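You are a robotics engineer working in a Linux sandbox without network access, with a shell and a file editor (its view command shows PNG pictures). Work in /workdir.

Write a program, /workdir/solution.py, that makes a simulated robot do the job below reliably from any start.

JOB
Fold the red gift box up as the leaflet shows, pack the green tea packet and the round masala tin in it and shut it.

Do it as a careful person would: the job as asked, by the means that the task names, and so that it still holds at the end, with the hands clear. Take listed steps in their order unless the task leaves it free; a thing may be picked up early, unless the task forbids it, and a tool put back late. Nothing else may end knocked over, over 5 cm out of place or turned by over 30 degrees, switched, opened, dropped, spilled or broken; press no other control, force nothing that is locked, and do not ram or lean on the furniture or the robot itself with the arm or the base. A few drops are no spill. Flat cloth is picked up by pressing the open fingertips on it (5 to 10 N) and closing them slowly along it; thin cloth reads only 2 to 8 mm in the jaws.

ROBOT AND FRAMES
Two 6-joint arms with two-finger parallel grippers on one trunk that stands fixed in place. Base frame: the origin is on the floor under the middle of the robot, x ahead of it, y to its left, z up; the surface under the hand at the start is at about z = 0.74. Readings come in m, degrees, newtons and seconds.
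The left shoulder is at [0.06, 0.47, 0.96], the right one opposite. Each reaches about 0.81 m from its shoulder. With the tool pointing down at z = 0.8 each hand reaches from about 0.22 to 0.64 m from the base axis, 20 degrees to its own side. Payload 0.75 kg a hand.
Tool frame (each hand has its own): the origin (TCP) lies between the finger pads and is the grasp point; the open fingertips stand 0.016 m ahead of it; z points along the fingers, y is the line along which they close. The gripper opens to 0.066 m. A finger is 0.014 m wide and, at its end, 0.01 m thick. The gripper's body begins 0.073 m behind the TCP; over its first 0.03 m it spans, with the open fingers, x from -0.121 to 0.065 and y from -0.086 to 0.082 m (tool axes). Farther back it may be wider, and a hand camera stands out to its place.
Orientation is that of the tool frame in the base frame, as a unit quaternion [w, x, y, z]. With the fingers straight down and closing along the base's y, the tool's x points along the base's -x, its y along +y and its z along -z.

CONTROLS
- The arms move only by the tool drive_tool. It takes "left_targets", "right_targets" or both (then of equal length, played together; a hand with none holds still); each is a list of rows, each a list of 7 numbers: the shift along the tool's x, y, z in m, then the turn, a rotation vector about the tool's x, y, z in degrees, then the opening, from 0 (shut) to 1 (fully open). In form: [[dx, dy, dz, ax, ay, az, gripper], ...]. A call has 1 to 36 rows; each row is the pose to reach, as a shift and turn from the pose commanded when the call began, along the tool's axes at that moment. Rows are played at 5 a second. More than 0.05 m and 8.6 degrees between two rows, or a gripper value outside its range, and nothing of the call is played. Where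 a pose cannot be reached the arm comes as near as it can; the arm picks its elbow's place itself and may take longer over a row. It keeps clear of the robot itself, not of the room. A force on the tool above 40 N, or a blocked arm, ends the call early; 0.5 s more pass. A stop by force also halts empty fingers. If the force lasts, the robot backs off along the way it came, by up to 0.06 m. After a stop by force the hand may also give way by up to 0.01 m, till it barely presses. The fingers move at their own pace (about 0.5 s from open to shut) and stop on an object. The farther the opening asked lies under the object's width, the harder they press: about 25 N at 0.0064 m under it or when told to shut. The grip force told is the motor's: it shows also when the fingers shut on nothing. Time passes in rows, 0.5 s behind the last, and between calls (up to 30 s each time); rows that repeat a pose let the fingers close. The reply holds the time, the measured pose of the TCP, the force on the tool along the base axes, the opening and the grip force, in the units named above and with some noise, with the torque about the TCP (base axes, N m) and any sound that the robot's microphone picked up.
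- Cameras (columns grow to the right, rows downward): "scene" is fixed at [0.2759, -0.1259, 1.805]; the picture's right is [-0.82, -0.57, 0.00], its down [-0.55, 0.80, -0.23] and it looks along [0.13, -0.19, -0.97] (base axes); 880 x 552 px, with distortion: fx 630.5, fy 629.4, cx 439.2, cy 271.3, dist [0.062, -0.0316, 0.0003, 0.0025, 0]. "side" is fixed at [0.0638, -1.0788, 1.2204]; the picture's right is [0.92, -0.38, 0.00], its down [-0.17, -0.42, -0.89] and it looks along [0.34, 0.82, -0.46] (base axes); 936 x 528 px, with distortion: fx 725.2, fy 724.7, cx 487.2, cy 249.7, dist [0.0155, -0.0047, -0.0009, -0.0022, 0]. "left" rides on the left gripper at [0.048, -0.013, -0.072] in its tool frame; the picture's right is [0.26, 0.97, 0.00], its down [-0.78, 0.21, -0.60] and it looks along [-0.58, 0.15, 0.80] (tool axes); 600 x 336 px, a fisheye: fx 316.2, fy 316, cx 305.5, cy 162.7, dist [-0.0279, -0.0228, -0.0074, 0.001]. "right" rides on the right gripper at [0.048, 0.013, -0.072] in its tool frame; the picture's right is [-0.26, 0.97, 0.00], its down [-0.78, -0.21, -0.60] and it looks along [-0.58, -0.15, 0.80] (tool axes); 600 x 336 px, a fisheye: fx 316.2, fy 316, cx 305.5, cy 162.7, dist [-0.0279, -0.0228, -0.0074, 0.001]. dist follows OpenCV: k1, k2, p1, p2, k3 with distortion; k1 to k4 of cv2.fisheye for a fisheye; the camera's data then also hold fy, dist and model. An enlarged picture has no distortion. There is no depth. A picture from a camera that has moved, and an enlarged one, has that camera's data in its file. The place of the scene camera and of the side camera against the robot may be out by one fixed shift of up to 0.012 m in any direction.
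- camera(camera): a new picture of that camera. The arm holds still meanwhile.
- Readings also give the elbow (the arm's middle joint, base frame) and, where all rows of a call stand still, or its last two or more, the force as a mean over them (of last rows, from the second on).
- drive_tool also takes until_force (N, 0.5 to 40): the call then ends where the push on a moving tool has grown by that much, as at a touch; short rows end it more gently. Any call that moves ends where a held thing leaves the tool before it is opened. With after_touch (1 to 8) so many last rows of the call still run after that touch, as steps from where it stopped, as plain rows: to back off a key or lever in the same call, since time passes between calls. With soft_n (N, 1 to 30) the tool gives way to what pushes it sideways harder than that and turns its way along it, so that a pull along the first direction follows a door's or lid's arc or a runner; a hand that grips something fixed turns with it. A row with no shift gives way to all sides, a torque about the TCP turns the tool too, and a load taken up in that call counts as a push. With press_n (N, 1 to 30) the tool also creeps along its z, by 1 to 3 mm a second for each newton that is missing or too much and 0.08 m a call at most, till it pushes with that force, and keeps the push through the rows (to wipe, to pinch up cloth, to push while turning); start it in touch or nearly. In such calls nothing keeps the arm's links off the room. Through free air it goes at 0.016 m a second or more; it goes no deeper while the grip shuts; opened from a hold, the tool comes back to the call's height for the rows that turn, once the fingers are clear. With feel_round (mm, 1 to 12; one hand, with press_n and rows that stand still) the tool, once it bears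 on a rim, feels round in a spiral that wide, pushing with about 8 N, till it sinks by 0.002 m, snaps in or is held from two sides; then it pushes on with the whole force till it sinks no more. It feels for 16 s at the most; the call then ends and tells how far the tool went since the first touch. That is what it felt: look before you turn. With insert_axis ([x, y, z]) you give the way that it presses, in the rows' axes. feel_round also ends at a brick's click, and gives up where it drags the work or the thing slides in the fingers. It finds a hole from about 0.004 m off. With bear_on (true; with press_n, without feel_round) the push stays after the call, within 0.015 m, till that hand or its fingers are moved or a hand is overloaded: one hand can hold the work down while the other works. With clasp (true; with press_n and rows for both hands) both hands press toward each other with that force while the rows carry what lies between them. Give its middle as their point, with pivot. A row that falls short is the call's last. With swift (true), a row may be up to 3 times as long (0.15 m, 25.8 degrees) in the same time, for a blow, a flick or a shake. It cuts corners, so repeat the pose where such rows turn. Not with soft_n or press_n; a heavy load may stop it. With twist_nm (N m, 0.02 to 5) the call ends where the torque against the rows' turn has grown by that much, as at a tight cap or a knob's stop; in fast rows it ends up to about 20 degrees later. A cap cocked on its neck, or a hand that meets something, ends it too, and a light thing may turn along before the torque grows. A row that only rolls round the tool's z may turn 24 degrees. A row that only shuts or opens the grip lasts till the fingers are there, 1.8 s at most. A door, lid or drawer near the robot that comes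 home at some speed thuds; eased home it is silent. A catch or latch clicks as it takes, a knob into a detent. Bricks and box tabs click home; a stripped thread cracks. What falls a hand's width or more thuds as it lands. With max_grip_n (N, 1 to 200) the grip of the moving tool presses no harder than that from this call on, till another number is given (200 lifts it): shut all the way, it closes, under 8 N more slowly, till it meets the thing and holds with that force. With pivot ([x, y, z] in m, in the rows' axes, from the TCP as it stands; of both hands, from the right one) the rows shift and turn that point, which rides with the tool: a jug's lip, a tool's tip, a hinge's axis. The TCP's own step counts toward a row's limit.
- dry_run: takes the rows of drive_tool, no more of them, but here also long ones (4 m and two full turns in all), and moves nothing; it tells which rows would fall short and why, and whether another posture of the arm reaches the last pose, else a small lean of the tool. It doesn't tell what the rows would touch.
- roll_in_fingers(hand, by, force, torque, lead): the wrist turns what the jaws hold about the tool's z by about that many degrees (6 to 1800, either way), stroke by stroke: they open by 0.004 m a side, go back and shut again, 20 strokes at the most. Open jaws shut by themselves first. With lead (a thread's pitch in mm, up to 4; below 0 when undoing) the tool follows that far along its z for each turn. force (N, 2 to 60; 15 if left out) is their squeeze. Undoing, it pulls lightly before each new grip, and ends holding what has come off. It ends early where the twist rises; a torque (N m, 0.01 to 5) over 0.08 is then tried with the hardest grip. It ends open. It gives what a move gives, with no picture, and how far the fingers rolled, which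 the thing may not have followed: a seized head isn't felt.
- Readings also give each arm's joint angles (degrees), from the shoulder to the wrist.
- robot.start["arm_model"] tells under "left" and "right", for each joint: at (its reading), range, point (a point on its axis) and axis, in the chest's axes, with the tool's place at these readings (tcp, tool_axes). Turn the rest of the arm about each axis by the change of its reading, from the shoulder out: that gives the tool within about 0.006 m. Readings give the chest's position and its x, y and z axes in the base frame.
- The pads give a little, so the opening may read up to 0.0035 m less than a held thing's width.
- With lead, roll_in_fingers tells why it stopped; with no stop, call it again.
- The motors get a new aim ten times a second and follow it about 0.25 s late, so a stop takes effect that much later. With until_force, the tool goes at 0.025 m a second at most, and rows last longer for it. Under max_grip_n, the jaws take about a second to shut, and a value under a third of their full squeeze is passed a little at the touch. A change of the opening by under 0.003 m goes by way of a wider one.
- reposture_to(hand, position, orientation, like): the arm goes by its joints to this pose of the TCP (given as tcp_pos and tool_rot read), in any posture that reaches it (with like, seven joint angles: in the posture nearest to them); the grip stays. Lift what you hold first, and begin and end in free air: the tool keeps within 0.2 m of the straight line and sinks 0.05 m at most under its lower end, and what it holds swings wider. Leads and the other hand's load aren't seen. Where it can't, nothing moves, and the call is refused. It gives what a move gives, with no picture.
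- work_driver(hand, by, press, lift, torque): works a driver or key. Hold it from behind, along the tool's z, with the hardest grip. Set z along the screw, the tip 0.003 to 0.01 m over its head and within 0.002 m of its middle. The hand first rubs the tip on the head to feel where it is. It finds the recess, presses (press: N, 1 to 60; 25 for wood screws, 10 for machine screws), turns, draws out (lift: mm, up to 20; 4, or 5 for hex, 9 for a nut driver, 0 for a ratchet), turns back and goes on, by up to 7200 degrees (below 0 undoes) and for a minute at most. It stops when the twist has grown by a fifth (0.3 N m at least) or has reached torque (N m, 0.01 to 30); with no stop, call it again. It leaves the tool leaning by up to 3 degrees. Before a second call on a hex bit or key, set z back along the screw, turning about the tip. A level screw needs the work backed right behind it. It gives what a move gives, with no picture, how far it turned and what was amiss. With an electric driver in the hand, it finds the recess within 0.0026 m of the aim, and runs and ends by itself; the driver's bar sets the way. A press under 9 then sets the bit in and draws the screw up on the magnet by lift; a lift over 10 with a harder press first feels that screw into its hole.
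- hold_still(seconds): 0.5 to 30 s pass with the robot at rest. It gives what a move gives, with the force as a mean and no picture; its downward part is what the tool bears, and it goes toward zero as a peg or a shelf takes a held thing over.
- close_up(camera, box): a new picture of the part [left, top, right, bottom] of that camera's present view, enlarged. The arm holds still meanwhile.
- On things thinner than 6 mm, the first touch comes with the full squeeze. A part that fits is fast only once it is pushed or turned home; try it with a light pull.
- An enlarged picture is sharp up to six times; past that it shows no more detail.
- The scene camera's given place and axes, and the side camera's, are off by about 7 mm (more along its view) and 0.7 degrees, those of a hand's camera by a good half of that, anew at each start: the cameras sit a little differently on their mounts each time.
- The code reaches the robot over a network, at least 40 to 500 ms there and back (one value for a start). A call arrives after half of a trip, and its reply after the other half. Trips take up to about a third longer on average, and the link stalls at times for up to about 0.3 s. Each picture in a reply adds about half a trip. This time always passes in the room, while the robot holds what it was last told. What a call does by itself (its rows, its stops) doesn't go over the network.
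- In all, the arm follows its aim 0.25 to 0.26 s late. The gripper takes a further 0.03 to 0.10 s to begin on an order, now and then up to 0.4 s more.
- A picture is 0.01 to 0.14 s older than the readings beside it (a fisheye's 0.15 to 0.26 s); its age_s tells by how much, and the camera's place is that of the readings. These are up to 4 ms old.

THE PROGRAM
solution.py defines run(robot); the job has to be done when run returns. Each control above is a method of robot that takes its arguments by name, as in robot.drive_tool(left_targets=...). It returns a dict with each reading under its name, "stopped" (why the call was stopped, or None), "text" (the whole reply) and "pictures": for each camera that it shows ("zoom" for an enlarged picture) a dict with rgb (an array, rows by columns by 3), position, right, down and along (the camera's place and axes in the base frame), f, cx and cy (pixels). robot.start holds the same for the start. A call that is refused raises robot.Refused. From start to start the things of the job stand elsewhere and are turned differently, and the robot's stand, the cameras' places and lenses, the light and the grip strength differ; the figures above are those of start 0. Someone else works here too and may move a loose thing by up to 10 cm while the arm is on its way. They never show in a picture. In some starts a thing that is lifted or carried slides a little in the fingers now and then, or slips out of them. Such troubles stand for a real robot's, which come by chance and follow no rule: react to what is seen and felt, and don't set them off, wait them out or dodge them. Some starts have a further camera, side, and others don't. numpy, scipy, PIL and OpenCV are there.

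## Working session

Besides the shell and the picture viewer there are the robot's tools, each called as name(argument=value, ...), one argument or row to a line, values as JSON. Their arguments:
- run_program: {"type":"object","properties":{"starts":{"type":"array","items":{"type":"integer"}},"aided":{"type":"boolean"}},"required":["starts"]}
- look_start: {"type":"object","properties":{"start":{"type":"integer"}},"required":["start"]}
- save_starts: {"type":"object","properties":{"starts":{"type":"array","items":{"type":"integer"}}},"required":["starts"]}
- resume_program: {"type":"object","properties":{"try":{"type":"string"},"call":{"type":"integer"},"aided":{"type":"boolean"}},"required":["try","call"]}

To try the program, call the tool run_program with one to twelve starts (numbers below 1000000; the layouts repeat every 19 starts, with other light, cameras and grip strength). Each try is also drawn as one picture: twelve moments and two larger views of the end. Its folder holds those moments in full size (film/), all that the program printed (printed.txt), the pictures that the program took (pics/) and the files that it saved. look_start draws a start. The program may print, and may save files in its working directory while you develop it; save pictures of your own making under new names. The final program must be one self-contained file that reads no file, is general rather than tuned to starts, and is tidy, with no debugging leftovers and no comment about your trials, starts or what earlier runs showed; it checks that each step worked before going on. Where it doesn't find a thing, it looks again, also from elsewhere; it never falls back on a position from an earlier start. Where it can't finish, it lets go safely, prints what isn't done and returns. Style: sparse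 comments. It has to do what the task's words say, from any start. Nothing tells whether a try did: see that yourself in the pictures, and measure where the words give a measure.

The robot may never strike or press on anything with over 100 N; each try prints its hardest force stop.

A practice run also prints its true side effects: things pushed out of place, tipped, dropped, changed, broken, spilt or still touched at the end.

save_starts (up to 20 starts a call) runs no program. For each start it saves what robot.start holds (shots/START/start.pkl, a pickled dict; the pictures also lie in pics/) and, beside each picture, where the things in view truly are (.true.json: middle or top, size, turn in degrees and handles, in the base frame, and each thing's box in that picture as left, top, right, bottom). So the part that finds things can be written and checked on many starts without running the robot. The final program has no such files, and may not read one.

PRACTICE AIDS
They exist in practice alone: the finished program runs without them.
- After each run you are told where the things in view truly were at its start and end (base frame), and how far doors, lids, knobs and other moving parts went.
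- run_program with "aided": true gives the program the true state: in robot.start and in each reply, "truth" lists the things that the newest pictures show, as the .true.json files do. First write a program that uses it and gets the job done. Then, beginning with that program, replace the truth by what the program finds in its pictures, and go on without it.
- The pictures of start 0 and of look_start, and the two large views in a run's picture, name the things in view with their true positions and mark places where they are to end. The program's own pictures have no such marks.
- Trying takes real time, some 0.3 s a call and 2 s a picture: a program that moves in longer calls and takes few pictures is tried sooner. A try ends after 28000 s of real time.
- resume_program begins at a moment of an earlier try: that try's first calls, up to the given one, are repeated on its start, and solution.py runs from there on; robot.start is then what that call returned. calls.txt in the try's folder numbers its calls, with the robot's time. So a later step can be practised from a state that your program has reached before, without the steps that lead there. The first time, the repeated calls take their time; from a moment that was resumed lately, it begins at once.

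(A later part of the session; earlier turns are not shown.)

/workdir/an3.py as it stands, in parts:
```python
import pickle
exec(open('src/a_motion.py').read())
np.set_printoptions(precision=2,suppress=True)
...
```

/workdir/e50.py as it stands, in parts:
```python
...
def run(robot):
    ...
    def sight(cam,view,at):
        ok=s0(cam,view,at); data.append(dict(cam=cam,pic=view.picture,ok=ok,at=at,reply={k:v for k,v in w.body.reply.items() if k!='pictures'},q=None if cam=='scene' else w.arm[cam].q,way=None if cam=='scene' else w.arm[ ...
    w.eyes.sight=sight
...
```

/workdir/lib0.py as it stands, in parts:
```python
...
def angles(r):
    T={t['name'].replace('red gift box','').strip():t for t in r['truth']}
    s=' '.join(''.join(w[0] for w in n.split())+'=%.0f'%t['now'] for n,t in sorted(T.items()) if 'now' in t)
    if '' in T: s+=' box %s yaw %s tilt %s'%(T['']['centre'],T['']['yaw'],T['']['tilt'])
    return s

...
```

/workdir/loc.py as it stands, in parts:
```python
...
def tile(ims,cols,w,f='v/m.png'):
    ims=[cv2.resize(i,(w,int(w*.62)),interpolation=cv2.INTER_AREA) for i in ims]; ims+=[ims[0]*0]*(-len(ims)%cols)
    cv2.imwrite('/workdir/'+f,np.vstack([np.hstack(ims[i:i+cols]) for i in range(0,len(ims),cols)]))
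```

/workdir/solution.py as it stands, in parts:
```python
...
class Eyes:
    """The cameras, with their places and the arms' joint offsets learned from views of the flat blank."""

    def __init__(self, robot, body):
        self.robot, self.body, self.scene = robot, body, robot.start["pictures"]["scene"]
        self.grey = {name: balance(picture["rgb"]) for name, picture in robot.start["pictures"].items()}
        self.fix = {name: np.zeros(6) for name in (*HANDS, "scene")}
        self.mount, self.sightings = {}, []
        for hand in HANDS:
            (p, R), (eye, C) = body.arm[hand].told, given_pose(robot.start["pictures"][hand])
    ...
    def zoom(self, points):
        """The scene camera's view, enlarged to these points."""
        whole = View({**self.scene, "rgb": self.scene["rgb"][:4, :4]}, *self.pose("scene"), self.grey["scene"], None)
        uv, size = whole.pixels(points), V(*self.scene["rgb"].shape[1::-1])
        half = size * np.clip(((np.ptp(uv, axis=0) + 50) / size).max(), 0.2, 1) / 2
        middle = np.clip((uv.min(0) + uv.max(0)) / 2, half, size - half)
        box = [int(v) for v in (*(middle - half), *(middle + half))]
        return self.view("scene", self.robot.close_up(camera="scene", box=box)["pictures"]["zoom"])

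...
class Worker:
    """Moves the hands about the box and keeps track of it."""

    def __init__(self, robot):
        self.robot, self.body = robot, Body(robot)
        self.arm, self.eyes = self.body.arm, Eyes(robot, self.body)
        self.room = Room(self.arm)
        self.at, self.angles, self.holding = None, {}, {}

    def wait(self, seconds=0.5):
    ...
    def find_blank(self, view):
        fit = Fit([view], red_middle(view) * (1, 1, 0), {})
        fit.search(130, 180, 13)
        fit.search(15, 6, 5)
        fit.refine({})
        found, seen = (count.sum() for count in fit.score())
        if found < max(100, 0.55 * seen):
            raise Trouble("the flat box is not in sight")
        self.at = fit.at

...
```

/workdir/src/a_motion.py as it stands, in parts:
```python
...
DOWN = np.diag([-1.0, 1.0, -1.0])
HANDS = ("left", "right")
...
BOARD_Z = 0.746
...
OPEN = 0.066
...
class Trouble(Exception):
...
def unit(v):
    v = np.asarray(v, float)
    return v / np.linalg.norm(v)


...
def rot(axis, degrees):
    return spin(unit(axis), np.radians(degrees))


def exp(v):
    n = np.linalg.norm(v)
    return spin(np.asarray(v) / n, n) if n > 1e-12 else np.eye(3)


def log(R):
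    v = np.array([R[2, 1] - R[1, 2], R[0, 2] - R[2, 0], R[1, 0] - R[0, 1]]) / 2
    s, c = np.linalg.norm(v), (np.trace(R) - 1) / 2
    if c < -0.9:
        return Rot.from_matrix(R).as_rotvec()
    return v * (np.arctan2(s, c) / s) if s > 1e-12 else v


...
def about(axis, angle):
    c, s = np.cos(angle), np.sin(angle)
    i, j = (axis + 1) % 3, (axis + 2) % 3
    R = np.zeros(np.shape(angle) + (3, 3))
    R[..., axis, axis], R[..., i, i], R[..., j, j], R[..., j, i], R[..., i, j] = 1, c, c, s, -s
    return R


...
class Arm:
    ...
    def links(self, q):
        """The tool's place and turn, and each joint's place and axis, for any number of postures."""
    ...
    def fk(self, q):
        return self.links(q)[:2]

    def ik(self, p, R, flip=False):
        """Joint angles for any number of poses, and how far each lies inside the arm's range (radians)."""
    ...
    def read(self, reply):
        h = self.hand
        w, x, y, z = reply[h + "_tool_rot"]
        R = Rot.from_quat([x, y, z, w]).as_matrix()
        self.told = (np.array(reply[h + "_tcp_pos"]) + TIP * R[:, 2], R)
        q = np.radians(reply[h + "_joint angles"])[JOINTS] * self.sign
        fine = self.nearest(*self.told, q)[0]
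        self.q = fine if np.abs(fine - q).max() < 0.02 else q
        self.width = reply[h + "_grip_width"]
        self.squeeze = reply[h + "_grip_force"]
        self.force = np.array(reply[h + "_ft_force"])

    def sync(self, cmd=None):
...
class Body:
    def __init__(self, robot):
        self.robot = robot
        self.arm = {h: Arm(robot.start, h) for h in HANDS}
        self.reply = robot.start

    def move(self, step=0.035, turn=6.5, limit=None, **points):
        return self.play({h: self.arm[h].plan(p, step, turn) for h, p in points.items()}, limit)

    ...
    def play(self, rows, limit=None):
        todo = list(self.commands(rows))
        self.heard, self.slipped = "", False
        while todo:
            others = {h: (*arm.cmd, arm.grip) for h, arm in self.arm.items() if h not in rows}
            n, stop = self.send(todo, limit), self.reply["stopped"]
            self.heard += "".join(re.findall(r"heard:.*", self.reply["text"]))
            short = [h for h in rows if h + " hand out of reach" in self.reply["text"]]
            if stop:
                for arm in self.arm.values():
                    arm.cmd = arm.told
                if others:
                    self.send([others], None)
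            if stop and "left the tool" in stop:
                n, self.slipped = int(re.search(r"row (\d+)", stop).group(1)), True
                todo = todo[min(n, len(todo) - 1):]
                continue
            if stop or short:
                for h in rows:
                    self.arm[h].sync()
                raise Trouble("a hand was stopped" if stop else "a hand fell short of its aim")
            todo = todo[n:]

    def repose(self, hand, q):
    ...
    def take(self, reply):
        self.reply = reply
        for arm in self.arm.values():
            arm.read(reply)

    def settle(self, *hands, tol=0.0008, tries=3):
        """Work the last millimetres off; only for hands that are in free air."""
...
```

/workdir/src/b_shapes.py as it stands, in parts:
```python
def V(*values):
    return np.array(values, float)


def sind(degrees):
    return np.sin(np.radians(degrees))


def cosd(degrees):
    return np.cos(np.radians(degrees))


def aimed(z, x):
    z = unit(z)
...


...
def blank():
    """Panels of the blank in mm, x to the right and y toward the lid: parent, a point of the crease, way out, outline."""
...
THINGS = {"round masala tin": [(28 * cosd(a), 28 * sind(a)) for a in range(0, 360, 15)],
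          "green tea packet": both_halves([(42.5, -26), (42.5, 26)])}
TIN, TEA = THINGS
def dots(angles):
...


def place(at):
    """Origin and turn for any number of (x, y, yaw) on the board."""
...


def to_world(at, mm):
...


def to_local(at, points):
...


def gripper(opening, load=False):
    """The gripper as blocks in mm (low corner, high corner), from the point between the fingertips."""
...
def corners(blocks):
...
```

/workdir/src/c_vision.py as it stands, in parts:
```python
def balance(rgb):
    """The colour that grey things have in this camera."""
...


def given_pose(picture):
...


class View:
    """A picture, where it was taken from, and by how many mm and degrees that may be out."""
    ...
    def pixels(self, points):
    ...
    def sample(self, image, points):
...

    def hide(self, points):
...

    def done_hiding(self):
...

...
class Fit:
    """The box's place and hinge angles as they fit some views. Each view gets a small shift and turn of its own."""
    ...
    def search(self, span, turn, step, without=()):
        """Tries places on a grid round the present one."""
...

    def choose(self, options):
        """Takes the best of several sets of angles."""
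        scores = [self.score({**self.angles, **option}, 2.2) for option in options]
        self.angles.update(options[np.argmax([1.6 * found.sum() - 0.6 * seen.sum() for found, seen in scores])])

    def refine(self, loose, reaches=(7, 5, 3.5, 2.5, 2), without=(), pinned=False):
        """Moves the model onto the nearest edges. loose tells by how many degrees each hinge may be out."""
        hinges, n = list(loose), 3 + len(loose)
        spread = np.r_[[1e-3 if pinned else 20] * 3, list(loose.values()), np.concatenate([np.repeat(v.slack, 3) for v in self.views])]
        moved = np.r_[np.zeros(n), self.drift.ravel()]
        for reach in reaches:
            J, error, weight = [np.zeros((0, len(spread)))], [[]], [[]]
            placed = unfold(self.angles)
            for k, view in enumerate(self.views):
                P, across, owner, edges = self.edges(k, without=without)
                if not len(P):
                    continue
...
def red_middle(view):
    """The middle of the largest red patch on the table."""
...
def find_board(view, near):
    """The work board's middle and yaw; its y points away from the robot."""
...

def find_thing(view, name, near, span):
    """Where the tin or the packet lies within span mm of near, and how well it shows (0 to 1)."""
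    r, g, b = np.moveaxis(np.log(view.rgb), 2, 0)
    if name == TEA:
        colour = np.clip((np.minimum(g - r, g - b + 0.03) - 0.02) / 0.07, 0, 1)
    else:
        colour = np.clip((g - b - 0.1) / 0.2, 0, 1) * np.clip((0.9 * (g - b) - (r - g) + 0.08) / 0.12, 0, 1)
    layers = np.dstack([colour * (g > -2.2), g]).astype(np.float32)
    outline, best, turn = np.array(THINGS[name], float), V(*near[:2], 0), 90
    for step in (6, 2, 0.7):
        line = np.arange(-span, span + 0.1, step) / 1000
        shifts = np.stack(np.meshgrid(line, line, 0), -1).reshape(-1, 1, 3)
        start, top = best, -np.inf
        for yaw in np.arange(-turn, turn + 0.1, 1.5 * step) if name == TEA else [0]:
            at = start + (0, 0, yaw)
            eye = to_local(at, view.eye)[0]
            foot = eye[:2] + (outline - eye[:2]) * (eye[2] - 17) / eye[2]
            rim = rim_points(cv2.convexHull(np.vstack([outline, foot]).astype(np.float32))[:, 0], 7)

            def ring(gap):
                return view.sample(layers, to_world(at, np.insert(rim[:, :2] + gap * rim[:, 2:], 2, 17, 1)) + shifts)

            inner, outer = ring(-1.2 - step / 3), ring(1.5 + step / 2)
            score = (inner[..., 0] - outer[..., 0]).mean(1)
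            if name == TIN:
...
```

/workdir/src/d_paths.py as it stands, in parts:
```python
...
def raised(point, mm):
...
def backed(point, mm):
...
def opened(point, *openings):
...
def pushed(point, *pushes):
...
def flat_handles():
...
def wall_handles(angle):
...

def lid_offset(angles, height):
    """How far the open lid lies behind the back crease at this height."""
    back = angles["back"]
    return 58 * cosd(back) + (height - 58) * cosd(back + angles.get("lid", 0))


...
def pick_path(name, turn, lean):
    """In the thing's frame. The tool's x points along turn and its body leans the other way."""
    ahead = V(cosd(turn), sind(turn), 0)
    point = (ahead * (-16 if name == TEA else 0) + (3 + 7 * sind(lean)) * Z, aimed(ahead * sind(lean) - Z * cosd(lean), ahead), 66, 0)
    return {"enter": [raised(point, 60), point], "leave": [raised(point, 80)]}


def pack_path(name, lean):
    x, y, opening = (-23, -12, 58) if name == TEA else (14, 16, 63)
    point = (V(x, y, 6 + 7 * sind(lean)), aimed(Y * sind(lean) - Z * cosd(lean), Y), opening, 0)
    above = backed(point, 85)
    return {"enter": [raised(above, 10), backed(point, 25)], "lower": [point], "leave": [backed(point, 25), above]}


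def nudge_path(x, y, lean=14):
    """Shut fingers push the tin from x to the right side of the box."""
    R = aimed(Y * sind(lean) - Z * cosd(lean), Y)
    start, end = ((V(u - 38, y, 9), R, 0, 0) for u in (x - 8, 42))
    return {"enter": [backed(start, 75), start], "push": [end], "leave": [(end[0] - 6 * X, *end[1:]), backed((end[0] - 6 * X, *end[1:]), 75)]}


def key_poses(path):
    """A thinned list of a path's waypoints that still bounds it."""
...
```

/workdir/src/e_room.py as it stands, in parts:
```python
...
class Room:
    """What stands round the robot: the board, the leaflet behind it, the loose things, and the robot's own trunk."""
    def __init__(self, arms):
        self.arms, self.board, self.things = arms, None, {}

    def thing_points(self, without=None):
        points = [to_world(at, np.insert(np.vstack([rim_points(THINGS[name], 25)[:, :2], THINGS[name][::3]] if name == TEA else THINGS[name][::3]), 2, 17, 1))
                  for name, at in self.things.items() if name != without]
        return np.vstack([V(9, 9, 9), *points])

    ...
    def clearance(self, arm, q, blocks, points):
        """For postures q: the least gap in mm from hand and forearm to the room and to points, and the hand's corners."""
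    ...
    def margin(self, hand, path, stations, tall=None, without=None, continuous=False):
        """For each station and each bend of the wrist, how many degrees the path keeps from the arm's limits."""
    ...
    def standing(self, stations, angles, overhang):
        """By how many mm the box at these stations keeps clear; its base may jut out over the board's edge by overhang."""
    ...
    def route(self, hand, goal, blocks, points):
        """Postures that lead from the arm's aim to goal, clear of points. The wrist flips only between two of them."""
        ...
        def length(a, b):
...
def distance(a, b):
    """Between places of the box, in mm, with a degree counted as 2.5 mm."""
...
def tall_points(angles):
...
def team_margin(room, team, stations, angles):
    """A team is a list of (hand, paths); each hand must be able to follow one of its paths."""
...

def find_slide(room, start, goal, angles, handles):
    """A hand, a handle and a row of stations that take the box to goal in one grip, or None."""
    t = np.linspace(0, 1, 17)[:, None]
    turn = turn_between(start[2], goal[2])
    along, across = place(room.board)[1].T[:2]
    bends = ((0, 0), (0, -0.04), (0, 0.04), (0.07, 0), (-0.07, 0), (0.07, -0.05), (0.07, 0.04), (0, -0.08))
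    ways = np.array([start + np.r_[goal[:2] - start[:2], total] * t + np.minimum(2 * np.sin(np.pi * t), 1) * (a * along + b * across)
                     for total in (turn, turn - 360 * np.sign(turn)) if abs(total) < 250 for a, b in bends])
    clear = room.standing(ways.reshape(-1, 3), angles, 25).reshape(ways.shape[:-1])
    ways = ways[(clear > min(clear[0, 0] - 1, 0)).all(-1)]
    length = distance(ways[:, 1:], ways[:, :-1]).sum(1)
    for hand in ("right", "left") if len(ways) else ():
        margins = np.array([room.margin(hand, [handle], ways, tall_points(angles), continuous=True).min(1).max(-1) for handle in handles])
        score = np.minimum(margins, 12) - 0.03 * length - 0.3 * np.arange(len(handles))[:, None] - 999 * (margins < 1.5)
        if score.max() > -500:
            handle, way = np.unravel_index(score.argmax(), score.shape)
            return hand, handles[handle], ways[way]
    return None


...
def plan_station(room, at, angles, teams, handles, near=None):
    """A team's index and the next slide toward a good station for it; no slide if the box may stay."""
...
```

```bash
cd /workdir; python3 - <<'EOF'
import re
def sub(f,a,b,n=1):
    s=open('src/'+f).read(); assert s.count(a)>=1,(f,a); open('src/'+f,'w').write(s.replace(a,b) if n==0 else s.replace(a,b,n))
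# motion: collect sounds in take
sub('a_motion.py','''        self.reply = robot.start

''','''        self.reply, self.clicks = robot.start, 0

''')
sub('a_motion.py','''        self.heard, self.slipped = "", False
''','')
sub('a_motion.py','''            self.heard += "".join(re.findall(r"heard:.*", self.reply["text"]))
''','')
sub('a_motion.py','''                n, self.slipped = int(re.search(r"row (\\d+)", stop).group(1)), True
''','''                n = int(re.search(r"row (\\d+)", stop).group(1))
''')
sub('a_motion.py','''        self.reply = reply
        for arm''','''        self.reply = reply
        self.clicks += bool(re.search(r"heard:.*click", reply["text"]))
        for arm''')
sub('a_motion.py','''        self.squeeze = reply[h + "_grip_force"]
        self.force = np.array(reply[h + "_ft_force"])
''','''        self.force, self.torque = np.array(reply[h + "_ft_force"]), np.array(reply[h + "_wrist_torque"])
''')
# vision
sub('c_vision.py','''    def choose(self, options):
        """Takes the best of several sets of angles."""
        scores = [self.score({**self.angles, **option}, 2.2) for option in options]
        self.angles.update(options[np.argmax([1.6 * found.sum() - 0.6 * seen.sum() for found, seen in scores])])

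    def refine(self, loose, reaches=(7, 5, 3.5, 2.5, 2), without=(), pinned=False):''','''    def holds(self, least=60):
        found, seen = (count.sum() for count in self.score())
        return found >= max(least, 0.55 * seen)

    def choose(self, options):
        """Takes the best of several sets of angles."""
        def merit(option):
            found, seen = self.score({**self.angles, **option}, 2.5)
            return 1.6 * found.sum() - 0.6 * seen.sum() - 0.04 * sum(abs(a - self.angles.get(name, 0)) for name, a in option.items())

        self.angles.update(max(options, key=merit))

    def track(self, unsure, span):
        """Finds the place by the panels whose angles are known, then the other angles among their options."""
        names = {name for options in unsure for name in options[0]}
        self.search(span, span / 2.5, span / 10 + 3, names)
        self.search(span / 10 + 2, span / 25 + 1.5, 3, names)
        self.refine({name: 2 for name in self.angles if name not in names}, without=names)
        for options in unsure:
            self.choose(options)
        self.refine({name: 5 if name in names else 2 for name in self.angles})

    def refine(self, loose, reaches=(7, 5, 3.5, 2.5, 2), without=(), slack=20):''')
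sub('c_vision.py','[1e-3 if pinned else 20] * 3','[slack, slack, slack / 2]')
sub('c_vision.py','def find_thing(view, name, near, span):\n    """Where the tin or the packet lies within span mm of near, and how well it shows (0 to 1)."""','def find_thing(view, name, near, span, height=0):\n    """Where the tin or the packet is within span mm of near, and how well it shows (0 to 1)."""')
sub('c_vision.py','foot = eye[:2] + (outline - eye[:2]) * (eye[2] - 17) / eye[2]','foot = eye[:2] + (outline - eye[:2]) * (1 - 17 / (eye[2] - height))')
sub('c_vision.py','gap * rim[:, 2:], 2, 17, 1)) + shifts)','gap * rim[:, 2:], 2, height + 17, 1)) + shifts)')
# room
sub('e_room.py','self.arms, self.board, self.things = arms, None, {}','self.arms, self.board, self.things, self.box = arms, None, {}, None')
sub('e_room.py','return np.vstack([V(9, 9, 9), *points])','return np.vstack([self.box if without else V(9, 9, 9), *points])')
sub('e_room.py','''def find_slide(room, start, goal, angles, handles):
    """A hand, a handle and a row of stations that take the box to goal in one grip, or None."""''','''def find_slide(room, start, goal, angles, handles):
    """A hand, a handle, a bend of the wrist and a row of stations that take the box to goal in one grip, or None."""''')
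sub('e_room.py','''continuous=True).min(1).max(-1) for handle in handles])
        score = np.minimum(margins, 12) - 0.03 * length - 0.3 * np.arange(len(handles))[:, None] - 999 * (margins < 1.5)
        if score.max() > -500:
            handle, way = np.unravel_index(score.argmax(), score.shape)
            return hand, handles[handle], ways[way]''','''continuous=True).min(1) for handle in handles])
        score = np.minimum(margins, 12) - 0.03 * length[:, None] - 0.3 * np.arange(len(handles))[:, None, None] - (0, 2) - 999 * (margins < 1.5)
        if score.max() > -500:
            handle, way, flip = np.unravel_index(score.argmax(), score.shape)
            return hand, handles[handle], flip, ways[way]''')
# paths
s=open('src/d_paths.py').read()
a=s.index('def pack_path'); b=s.index('def nudge_path')
s=s[:a]+'''def pack_path(name, lean, shift=(0, 0)):
    x, y, opening = (-23, -12, 59) if name == TEA else (14, 16, 63)
    point = (V(x + shift[0], y + shift[1], 6 + 7 * sind(lean)), aimed(Y * sind(lean) - Z * cosd(lean), Y), opening, 0)
    return {"enter": [raised(point, 85), raised(point, 20), point], "leave": [raised(point, 20), raised(point, 85)]}


'''+s[b:]
s=s.replace('''def nudge_path(x, y, lean=14):''','''def nudge_path(x, y, lean=20):''').replace('''    start, end = ((V(u - 38, y, 9), R, 0, 0) for u in (x - 8, 42))
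    return {"enter": [backed(start, 75), start], "push": [end], "leave": [(end[0] - 6 * X, *end[1:]), backed((end[0] - 6 * X, *end[1:]), 75)]}''','''    start, end, free = ((V(u - 38, y, 10), R, 0, 0) for u in (x - 9, 42, 34))
    return {"enter": [raised(start, 75), start], "push": [end, end], "leave": [free, raised(free, 75)]}''')
s=s.replace('''    return {"enter": [raised(point, 60), point], "leave": [raised(point, 80)]}''','''    return {"enter": [raised(point, 60), raised(point, 20), point], "leave": [raised(point, 20), raised(point, 80)]}''')
s=s.replace('''def lid_offset(''','''def handle_path(handle):
    if handle[2] == OPEN * 1000:
        return {"enter": [raised(handle, 45), raised(handle, 8)], "hold": pushed(handle, 0, 4, 9, 9), "leave": [*pushed(handle, 4, 0), raised(handle, 40)]}
    return {"enter": [raised(handle, 50), handle], "hold": opened(handle, 15, 0, 0, 0, 0), "leave": opened(handle, 0, 15, 30, 30) + [raised(handle, 50)]}


def lid_offset(''')
open('src/d_paths.py','w').write(s)
EOF
cat > src/f_eyes.py <<'EOF'


class Eyes:
    """The cameras, with their places and the arms' joint offsets learned from views of the flat blank."""

    def __init__(self, robot, body):
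        self.robot, self.body, self.scene = robot, body, robot.start["pictures"]["scene"]
        self.grey = {name: balance(picture["rgb"]) for name, picture in robot.start["pictures"].items()}
        self.fix = {name: np.zeros(6) for name in (*HANDS, "scene")}
        self.mount, self.sightings, self.places = {}, [], []
        for hand in HANDS:
            (p, R), (eye, C) = body.arm[hand].told, given_pose(robot.start["pictures"][hand])
            self.mount[hand] = (eye - p) @ R, R.T @ C

    def pose(self, camera, q=None, picture=None):
        fix = self.fix[camera]
        if camera == "scene":
            eye, C = given_pose(picture or self.scene)
            return eye + fix[:3], exp(fix[3:]) @ C
        arm, (eye, C) = self.body.arm[camera], self.mount[camera]
        p, R = arm.fk((arm.q if q is None else q) + arm.offset)
        return p + R @ (eye + fix[:3]), R @ exp(fix[3:]) @ C

    def view(self, camera, picture=None, things=()):
        """A view in which the arms and the things, given as sets of points, are left out."""
        picture = picture or self.robot.camera(camera=camera)["pictures"][camera]
        view = View(picture, *self.pose(camera, picture=picture), self.grey[camera], (1.5, 0.2) if camera == "scene" else (0.7, 0.25))
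        parts = list(things)
        for hand, arm in self.body.arm.items():
            p, R, joints, _ = arm.links(arm.q + arm.offset)
            if hand != camera:
                parts += list(p + corners(gripper(arm.width * 1000)).reshape(-1, 8, 3) @ R.T / 1000)
            if camera == "scene":
                ball = 0.035 * np.r_[np.eye(3), -np.eye(3)]
                parts += [np.r_[a + ball, b + ball] for a, b in (joints[1:3], joints[[2, 4]])]
        for part in parts:
            if ((part - view.eye) @ view.R[:, 2]).min() > 0.02:
                view.hide(part)
        view.done_hiding()
        return view

    def zoom(self, points, things=()):
        """The scene camera's view, enlarged to these points."""
        whole = View({**self.scene, "rgb": self.scene["rgb"][:4, :4]}, *self.pose("scene"), self.grey["scene"], None)
        uv, size = whole.pixels(points), V(*self.scene["rgb"].shape[1::-1])
        half = size * np.clip(((np.ptp(uv, axis=0) + 50) / size).max(), 0.2, 1) / 2
        middle = np.clip((uv.min(0) + uv.max(0)) / 2, half, size - half)
        box = [int(v) for v in (*(middle - half), *(middle + half))]
        return self.view("scene", self.robot.close_up(camera="scene", box=box)["pictures"]["zoom"], things)

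    def sight(self, camera, view):
        """Records where the camera stands against the flat blank at its latest place, if that shows well enough."""
        view.slack = (15, 3)
        fit = Fit([view], self.places[-1], {})
        fit.search(48, 9, 8)
        fit.refine({}, (14, 10, 7, 5, 3.5, 2.5, 2, 2), slack=0.001)
        if not fit.holds():
            return False
        origin, B = place(fit.at)
        origin, B = origin + B @ fit.drift[0, :3] / 1000, B @ exp(np.radians(fit.drift[0, 3:]))
        spread = 3 * fit.doubt[3:, 3:] + np.diag(np.repeat((0.3, 0.1) if camera == "scene" else (0.8, 0.2), 3) ** 2)
        q = None if camera == "scene" else self.body.arm[camera].q
        turn = view.R.T @ self.pose(camera, q)[1]
        self.sightings.append((len(self.places) - 1, camera, q, (view.eye - origin) @ B, B.T @ view.R @ turn, np.linalg.inv(np.linalg.cholesky(spread))))
        return True

    def adjust(self):
        """Fits the blank's places, the cameras' places and the joint offsets to all sightings."""
        arms, places = self.body.arm, np.array(self.places)
        prior = np.r_[np.tile(np.r_[np.radians([1, 1.5, 1.5, 2.5, 2.5, 2.5]), [0.003] * 3, np.radians([0.3] * 3)], 2), [0.009] * 3, np.radians([0.5] * 3)]

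        def apply(x):
            for k, hand in enumerate(HANDS):
                arms[hand].offset, self.fix[hand] = (x[:30] * prior)[12 * k:12 * k + 12].reshape(2, 6)
            self.fix["scene"] = x[24:30] * prior[24:]
            return places + x[30:].reshape(-1, 3) * (0.01, 0.01, 1)

        def residuals(x):
            origin, B = place(apply(x))
            rows = [x[:30], 0.01 * x[30:]]
            for k, camera, q, eye, C, weight in self.sightings:
                p, R = self.pose(camera, q)
                r = weight @ np.r_[(p - R @ C.T @ eye - origin[k]) @ B[k] * 1000, np.degrees(log(B[k].T @ R @ C.T))]
                rows.append(r / (1 + r @ r / 40) ** 0.25)
            return np.concatenate(rows)

        before = {hand: arm.offset for hand, arm in arms.items()}
        start = np.r_[np.concatenate([np.r_[arms[h].offset, self.fix[h]] for h in HANDS] + [self.fix["scene"]]) / prior, 0 * places.ravel()]
        self.places = list(apply(least_squares(residuals, start, ftol=1e-4).x))
        for hand, arm in arms.items():
            arm.aim = arm.aim + arm.offset - before[hand]
EOF
cat > src/g_worker.py <<'EOF'


def partner(hand):
    return HANDS[hand == "left"]


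def between(name, low, high, step=3):
    return [{name: angle} for angle in np.arange(low, high + 0.1, step)]


def thing_corners(name, at, height=0):
    outline = np.array(THINGS[name]) * 1.1
    return to_world(at, np.vstack([np.insert(outline, 2, height + z, 1) for z in (0, 17)]))


class Worker:
    """Moves the hands about the box and keeps track of it."""

    def __init__(self, robot):
        self.robot, self.body = robot, Body(robot)
        self.arm, self.eyes = self.body.arm, Eyes(robot, self.body)
        self.room = Room(self.arm)
        self.at, self.angles, self.unsure = None, {}, []
        self.holding, self.carrying, self.packed, self.calibrated = {}, {}, {}, set()

    def angle(self, name):
        return self.angles.get(name, 0)

    def expect(self, angles, *unsure):
        """The angles that the next move should leave, and the options among which the next look is to choose."""
        self.angles.update(angles)
        self.unsure += unsure

    def wait(self, seconds=0.5):
        self.body.take(self.robot.hold_still(seconds=seconds))

    def world(self, points, at=None):
        origin, B = place(self.at if at is None else at)
        return [(origin + B @ p / 1000, B @ R, None if g is None else g / 1000, -n * Z if np.isscalar(n) else B @ n) for p, R, g, n in points]

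    def go(self, hand, points, step=0.035, limit=None, at=None):
        self.body.move(step=step, limit=limit, **{hand: self.world(points, at)})

    def obstacles(self, hand, without=None):
        other = self.arm[partner(hand)]
        p, R, joints, _ = other.links(other.aim)
        blocks = gripper(other.width * 1000)
        points = [p + np.r_[corners(blocks), blocks.mean(1)] @ R.T / 1000, np.linspace(joints[2], joints[4], 8) - 0.03 * Z, self.room.thing_points(without)]
        return np.vstack(points + ([] if self.at is None else [to_world(self.at, dots(self.angles))]))

    def travel(self, hand, goal, opening=None):
        arm, load = self.arm[hand], hand in self.carrying
        blocks = gripper(1000 * max(opening or 0, arm.width), load)
        nodes, rows = self.room.route(hand, goal, blocks, self.obstacles(hand)), []
        arm.bias = 0.3 * arm.bias
        for a, b in zip(nodes, nodes[1:]):
            if a[4] * b[4] < 0:
                if rows:
                    self.body.play({hand: rows})
                self.body.repose(hand, b)
                rows = []
                continue
            p, R = arm.fk(np.linspace(a, b, 21))
            turn = np.degrees(np.arccos(np.clip(((R[1:] * R[:-1]).sum((1, 2)) - 1) / 2, -1, 1)))
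            n = int(20 * max(np.linalg.norm(np.diff(p, axis=0), axis=1).max() / 0.04, turn.max() / 7.5) * (1.3 if load else 1)) + 1
            rows += [(q, arm.grip, 0 * Z) for q in np.linspace(a, b, n + 1)[1:]]
        rows.append((goal, arm.grip, 0 * Z))
        if opening is not None and not load:
            rows[len(rows) // 2:] = [(q, opening, push) for q, _, push in rows[len(rows) // 2:]]
        self.body.play({hand: rows}, None if load else 200)

    def travel_to(self, hand, point, flip, at=None):
        p, R, opening, _ = self.world([point], at)[0]
        self.travel(hand, self.arm[hand].ik(p, R, flip)[0], opening)

    def park(self, hand):
        arm = self.arm[hand]
        p = V(0.3, 0.42 if hand == "left" else -0.47, 1.0)
        q = arm.ik(p, rot(Z, 40 if hand == "left" else -40) @ DOWN, False)[0]
        if np.abs(q - arm.aim).max() > 0.1:
            self.travel(hand, q)

    def withdraw(self, hand):
        """Opens the hand where it is and draws it back."""
        arm = self.arm[hand]
        p, R = arm.pose()
        if self.room.clearance(arm, arm.aim, gripper(1000 * arm.width), self.obstacles(hand))[0] > 25 and p[2] > BOARD_Z + 0.04:
            return
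        opening = min(max(arm.width + 0.008, 0.024), OPEN)
        self.body.play({hand: [(arm.q + arm.offset, arm.grip, 0 * Z)] * 2})
        self.body.move(step=0.012, limit=200, **{hand: [(p + 0.002 * Z, R, g) for g in (opening / 2 + arm.width / 2, opening, opening)]})
        for away in (Z - R[:, 2], -R[:, 2], Z):
            try:
                return self.body.move(step=0.015, **{hand: [(p + 0.07 * unit(away), R)]})
            except Trouble:
                continue

    def postures(self, hand, targets, far):
        """Of random postures that aim the hand's camera at the targets from these distances, the clear ones."""
        arm, rng = self.arm[hand], np.random.default_rng(len(far))
        roll, bearing, tilt, flip = rng.random((4, len(far)))
        R = about(2, 2 * np.pi * bearing) @ about(1, np.radians(58) * tilt) @ about(2, 2 * np.pi * roll) @ DOWN
        eye = self.eyes.mount[hand][0]
        ray = R @ unit(-eye * (0.8, 1, 1))
        p = targets - ray * far[:, None] - R @ eye
        q, room = arm.ik(p, R, flip < 0.25)
        ok = np.flatnonzero((room > 0.1) & (np.abs(q[:, 4]) > 0.35) & (p[:, 2] > 0.82) & (ray[:, 2] < -0.5))[:350]
        gap, outline = self.room.clearance(arm, q[ok], gripper(66), self.obstacles(hand)[::3])
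        ok = ok[(gap > 38) & (outline[..., 2].min(-1) > 0.8)]
        return q[ok], far[ok]

    def viewpoints(self, hand, count):
        """A tour of postures, as unlike as can be, from which the hand's camera sees the blank."""
        arm, (far, aside) = self.arm[hand], np.random.default_rng(0).random((2, 3000))
        targets = to_world(self.at, V(0, 60, 0)) + aside[:, None] * 0.1 * unit((arm.shoulder - place(self.at)[0]) * (1, 1, 0))
        q, far = self.postures(hand, targets, 0.2 + 0.25 * far ** 2)
        q, chosen = q[far <= np.percentile(far, 55)] if len(q) > 40 else q, [arm.aim]
        for k in range(min(count, len(q))):
            unlike = np.linalg.norm((q[:, None] - chosen) * (3, 3, 3, 1, 1.5, 0.7), axis=-1).min(1)
            chosen.append(q[(unlike * ((q[:, 4] < 0) == (hand == "right" and k >= count - 2))).argmax()])
        tour = [chosen.pop(0)]
        while chosen:
            tour.append(chosen.pop(np.argmin([np.abs(c - tour[-1]).max() + 9 * (c[4] * tour[-1][4] < 0) for c in chosen])))
        return tour[1:]

    def lookout(self, hand, focus, elsewhere):
        """A posture from which the hand's camera sees this point of the box and that leaves the scene camera its view."""
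        arm, target = self.arm[hand], to_world(self.at, V(*focus))
        q, far = self.postures(hand, target, np.linspace(0.21, 0.42, 2500 + elsewhere)[np.random.default_rng(0).permutation(2500)])
        if not len(q):
            return arm.aim
        p, R, joints, _ = arm.links(q)
        eye, scene = to_local(self.at, p + R @ self.eyes.mount[hand][0]) - focus, self.eyes.pose("scene")[0]
        blocks = gripper(66)
        body = np.concatenate([p[:, None] + np.r_[corners(blocks), blocks.mean(1)] @ np.swapaxes(R, 1, 2) / 1000,
                               np.linspace(joints[:, 2], joints[:, 4], 12, axis=1)], 1)

        def shadow(points):
            return ((points - scene) / (points - scene)[..., 2:])[..., :2]

        hidden = (cKDTree(shadow(to_world(self.at, dots(self.angles)))).query(shadow(body), distance_upper_bound=0.02)[0] < 1).mean(1)
        way = np.abs((q - arm.aim) * (2, 2, 2, 1, 1, 1)).max(1) + 2 * (q[:, 4] * arm.aim[4] < 0)
        bearing = eye / np.linalg.norm(eye, axis=1)[:, None]
        behind = np.maximum(bearing[:, 1] + 0.25, 0) * (self.angle("back") > 45)
        cost = 2.5 * hidden + 6 * far + 3 * behind + 3 * np.abs(bearing[:, 2] - 0.78) + (-0.3 if elsewhere else 0.35) * way
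        return q[cost.argmin()]

    def views(self, *hands, whole=False):
        self.wait()
        things = [thing_corners(name, at) for name, at in self.room.things.items()]
        things += [thing_corners(name, self.in_world(at), 2) for name, at in self.packed.items()]
        for hand in self.carrying:
            p, R = self.arm[hand].pose()
            things.append(p + corners(gripper(64, True)[-1:]) @ R.T / 1000)
        scene = self.eyes.view("scene", things=things) if whole else self.eyes.zoom(to_world(self.at, dots(self.angles)), things)
        return [scene] + [self.eyes.view(hand, things=things) for hand in hands]

    def in_world(self, local):
        return V(*to_world(self.at, V(*local[:2], 0))[0, :2], self.at[2] + local[2])

    def in_box(self, at):
        return V(*to_local(self.at, place(at)[0])[0, :2], at[2] - self.at[2])

    def believe(self, fit):
        self.at, self.angles, self.unsure = fit.at, fit.angles, []
        self.room.box = to_world(self.at, dots(self.angles))

    def look(self, hand="right", focus=(0, 0, 30)):
        """Finds the box's place and angles anew: near where it was, else all round, else from elsewhere."""
        for tries in range(4):
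            if tries == 2 and partner(hand) not in self.holding:
                self.park(partner(hand))
            self.travel(hand, self.lookout(hand, focus, tries // 2))
            unsure = self.unsure + [between("lid", self.angle("lid") - 10, self.angle("lid") + 10, 2)] * (self.angle("back") > 20)
            views = self.views(hand)
            fit = Fit(views, self.at, self.angles)
            fit.track(unsure, 35)
            if fit.holds():
                self.believe(fit)
                return views
            fit = Fit(self.views(whole=True) + views[1:], self.at, self.angles)
            fit.track(unsure, 130)
            if fit.holds():
                self.at = fit.at
        raise Trouble("the box doesn't look as it should")

    def glance(self, hand):
        """A last look from where the hand stands, before it touches the box."""
        views = self.views(hand)
        fit = Fit(views, self.at, self.angles)
        fit.refine({name: 1.5 for name in self.angles}, (10, 7, 5, 3.5, 2.5, 2), slack=3)
        if not fit.holds(25):
            raise Trouble("the box has moved")
        self.believe(fit)
        return views

    def reach(self, hand, make, variants=((),)):
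        """Takes the hand to the start of the best of the paths make(*variant), and gives that variant."""
        margins = np.array([self.room.margin(hand, make(*variant), self.at[None], tall_points(self.angles))[0] for variant in variants])
        merit = np.minimum(margins, 12) - 0.2 * np.arange(len(variants))[:, None] - 2.0 * ((self.arm[hand].aim[4] < 0) != V(0, 1)) * (margins < 99)
        k, flip = np.unravel_index((merit - 99 * (margins < 0)).argmax(), merit.shape)
        if margins[k, flip] < -1:
            raise Trouble("the %s hand doesn't reach the box" % hand)
        self.travel_to(hand, key_poses(make(*variants[k]))[0], flip)
        self.glance(hand)
        self.go(hand, key_poses(make(*variants[k]))[:1])
        self.body.settle(hand, tol=0.0012)
        return variants[k]

    def enter(self, hand, make, *variants, step=0.012):
        """Reaches the best path, follows it to the box, and gives the path."""
        path = make(*self.reach(hand, make, variants or ((),)))
        self.go(hand, path["enter"][1:], step)
        return path

    def hold(self, hand, make, *variants):
        if hand not in self.holding:
            path = self.enter(hand, make, *variants)
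            self.body.settle(hand, tol=0.0015, tries=1 + (make is pin_path))
            self.holding[hand] = self.world(path["leave"])
            self.go(hand, path["hold"], 0.004)

    def let_go(self):
        for hand in list(self.holding):
            self.body.move(step=0.015, **{hand: self.holding.pop(hand)})
            self.park(hand)

    def slide(self, hand, handle, flip, way):
        path = handle_path(handle)
        self.travel_to(hand, path["enter"][0], flip)
        self.glance(hand)
        way = way + (self.at - way[0]) * np.linspace(1, 0, len(way))[:, None]
        self.go(hand, path["enter"][:1])
        self.body.settle(hand, tol=0.0015)
        self.go(hand, path["enter"][1:], 0.012)
        self.go(hand, path["hold"], 0.004, 15)
        grip = path["hold"][-1] if handle[2] > 60 else raised(path["hold"][-1], 2)
        count = int(distance(way[1:], way[:-1]).sum() / 13) + 2
        rows = np.array([np.interp(np.linspace(0, 1, count), np.linspace(0, 1, len(way)), column) for column in way.T]).T
        try:
            self.body.move(**{hand: [self.world([grip], at)[0] for at in (*rows, rows[-1])]})
        finally:
            p, R = self.arm[hand].pose()
            self.at = min(rows, key=lambda at: sum(np.linalg.norm(a - b) * w for a, b, w in zip(self.world([grip], at)[0], (p, R), (1, 0.1))))
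        self.at = rows[-1]
        self.go(hand, path["leave"], 0.015, 200)
        if hand == "left":
            self.park(hand)
        self.look()

    def bring(self, teams, near=None):
        """Slides the box to where one of the teams of hands can do its work, and tells which."""
        for slides in range(5):
            margins = [team_margin(self.room, team, self.at[None], self.angles)[0] for team in teams]
            if max(margins) > (0.5 if slides or self.holding else 3) and self.room.standing(self.at[None], self.angles, 12)[0] > -15:
                return int(np.argmax(margins))
            if self.holding:
                self.let_go()
                self.look()
            self.check_things()
            handles = wall_handles(self.angle("front")) if self.angle("front") > 70 else flat_handles()
            team, slide = plan_station(self.room, self.at, self.angles, teams, handles, near)
            if slide is None:
                return team
            self.slide(*slide)
        raise Trouble("the box doesn't stay where it is slid")

    def find_blank(self):
        self.wait()
        view = self.eyes.view("scene")
        fit = Fit([view], red_middle(view) * (1, 1, 0), {})
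        fit.search(130, 180, 13)
        fit.search(15, 6, 5)
        fit.refine({})
        if not fit.holds(100):
            raise Trouble("the flat box is not in sight")
        self.believe(fit)
        return view

    def find_thing(self, name):
        """Looks all over the board and round it, first by the scene camera and then by the hands' cameras."""
        self.room.things.pop(name, None)
        for camera in ("scene", *HANDS):
            for hand in set(HANDS) - set(self.holding):
                self.park(hand)
            self.wait()
            at, score = find_thing(self.eyes.view(camera), name, self.room.board, 480)
            if camera == "scene":
                at, score = find_thing(self.eyes.zoom(to_world(at, V((-60, -60, 17), (60, 60, 17)))), name, at, 24)
            if score > 0.4:
                self.room.things[name] = at
                return
        raise Trouble("the %s is not in sight" % name)

    def check_things(self):
        """Sees whether the loose things still lie where they did."""
        view = self.eyes.view("scene") if self.room.things else None
        for name, near in list(self.room.things.items()):
            at, score = find_thing(view, name, near, 120)
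            if score > 0.4:
                self.room.things[name] = at
            elif view.sample(view.free, to_world(near, V(0, 0, 17)))[0] > 0.5:
                self.find_thing(name)

    def calibrate(self, hand):
        """Learns the hand's joint offsets and its camera's place from views of the flat blank."""
        eyes = self.eyes
        self.park(partner(hand))
        self.park(hand)
        self.find_blank()
        first, good = len(eyes.sightings), 0
        eyes.places.append(self.at)
        eyes.sight("scene", eyes.zoom(self.room.box))
        for q in self.viewpoints(hand, 15 if hand == "right" else 11):
            self.travel(hand, q, OPEN)
            self.wait()
            if eyes.sight(hand, eyes.view(hand)):
                good += 1
                if good in (1, 3):
                    eyes.adjust()
        eyes.adjust()
        self.park(hand)
        view = self.find_blank()
        if good < 5 or distance(self.at, eyes.places[-1] + (0, 0, 0)) > 5:
            del eyes.sightings[first:]
            eyes.adjust()
        else:
            self.calibrated.add(hand)
        self.room.board = find_board(view, self.room.board)
EOF
```

```text
(no output)
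```

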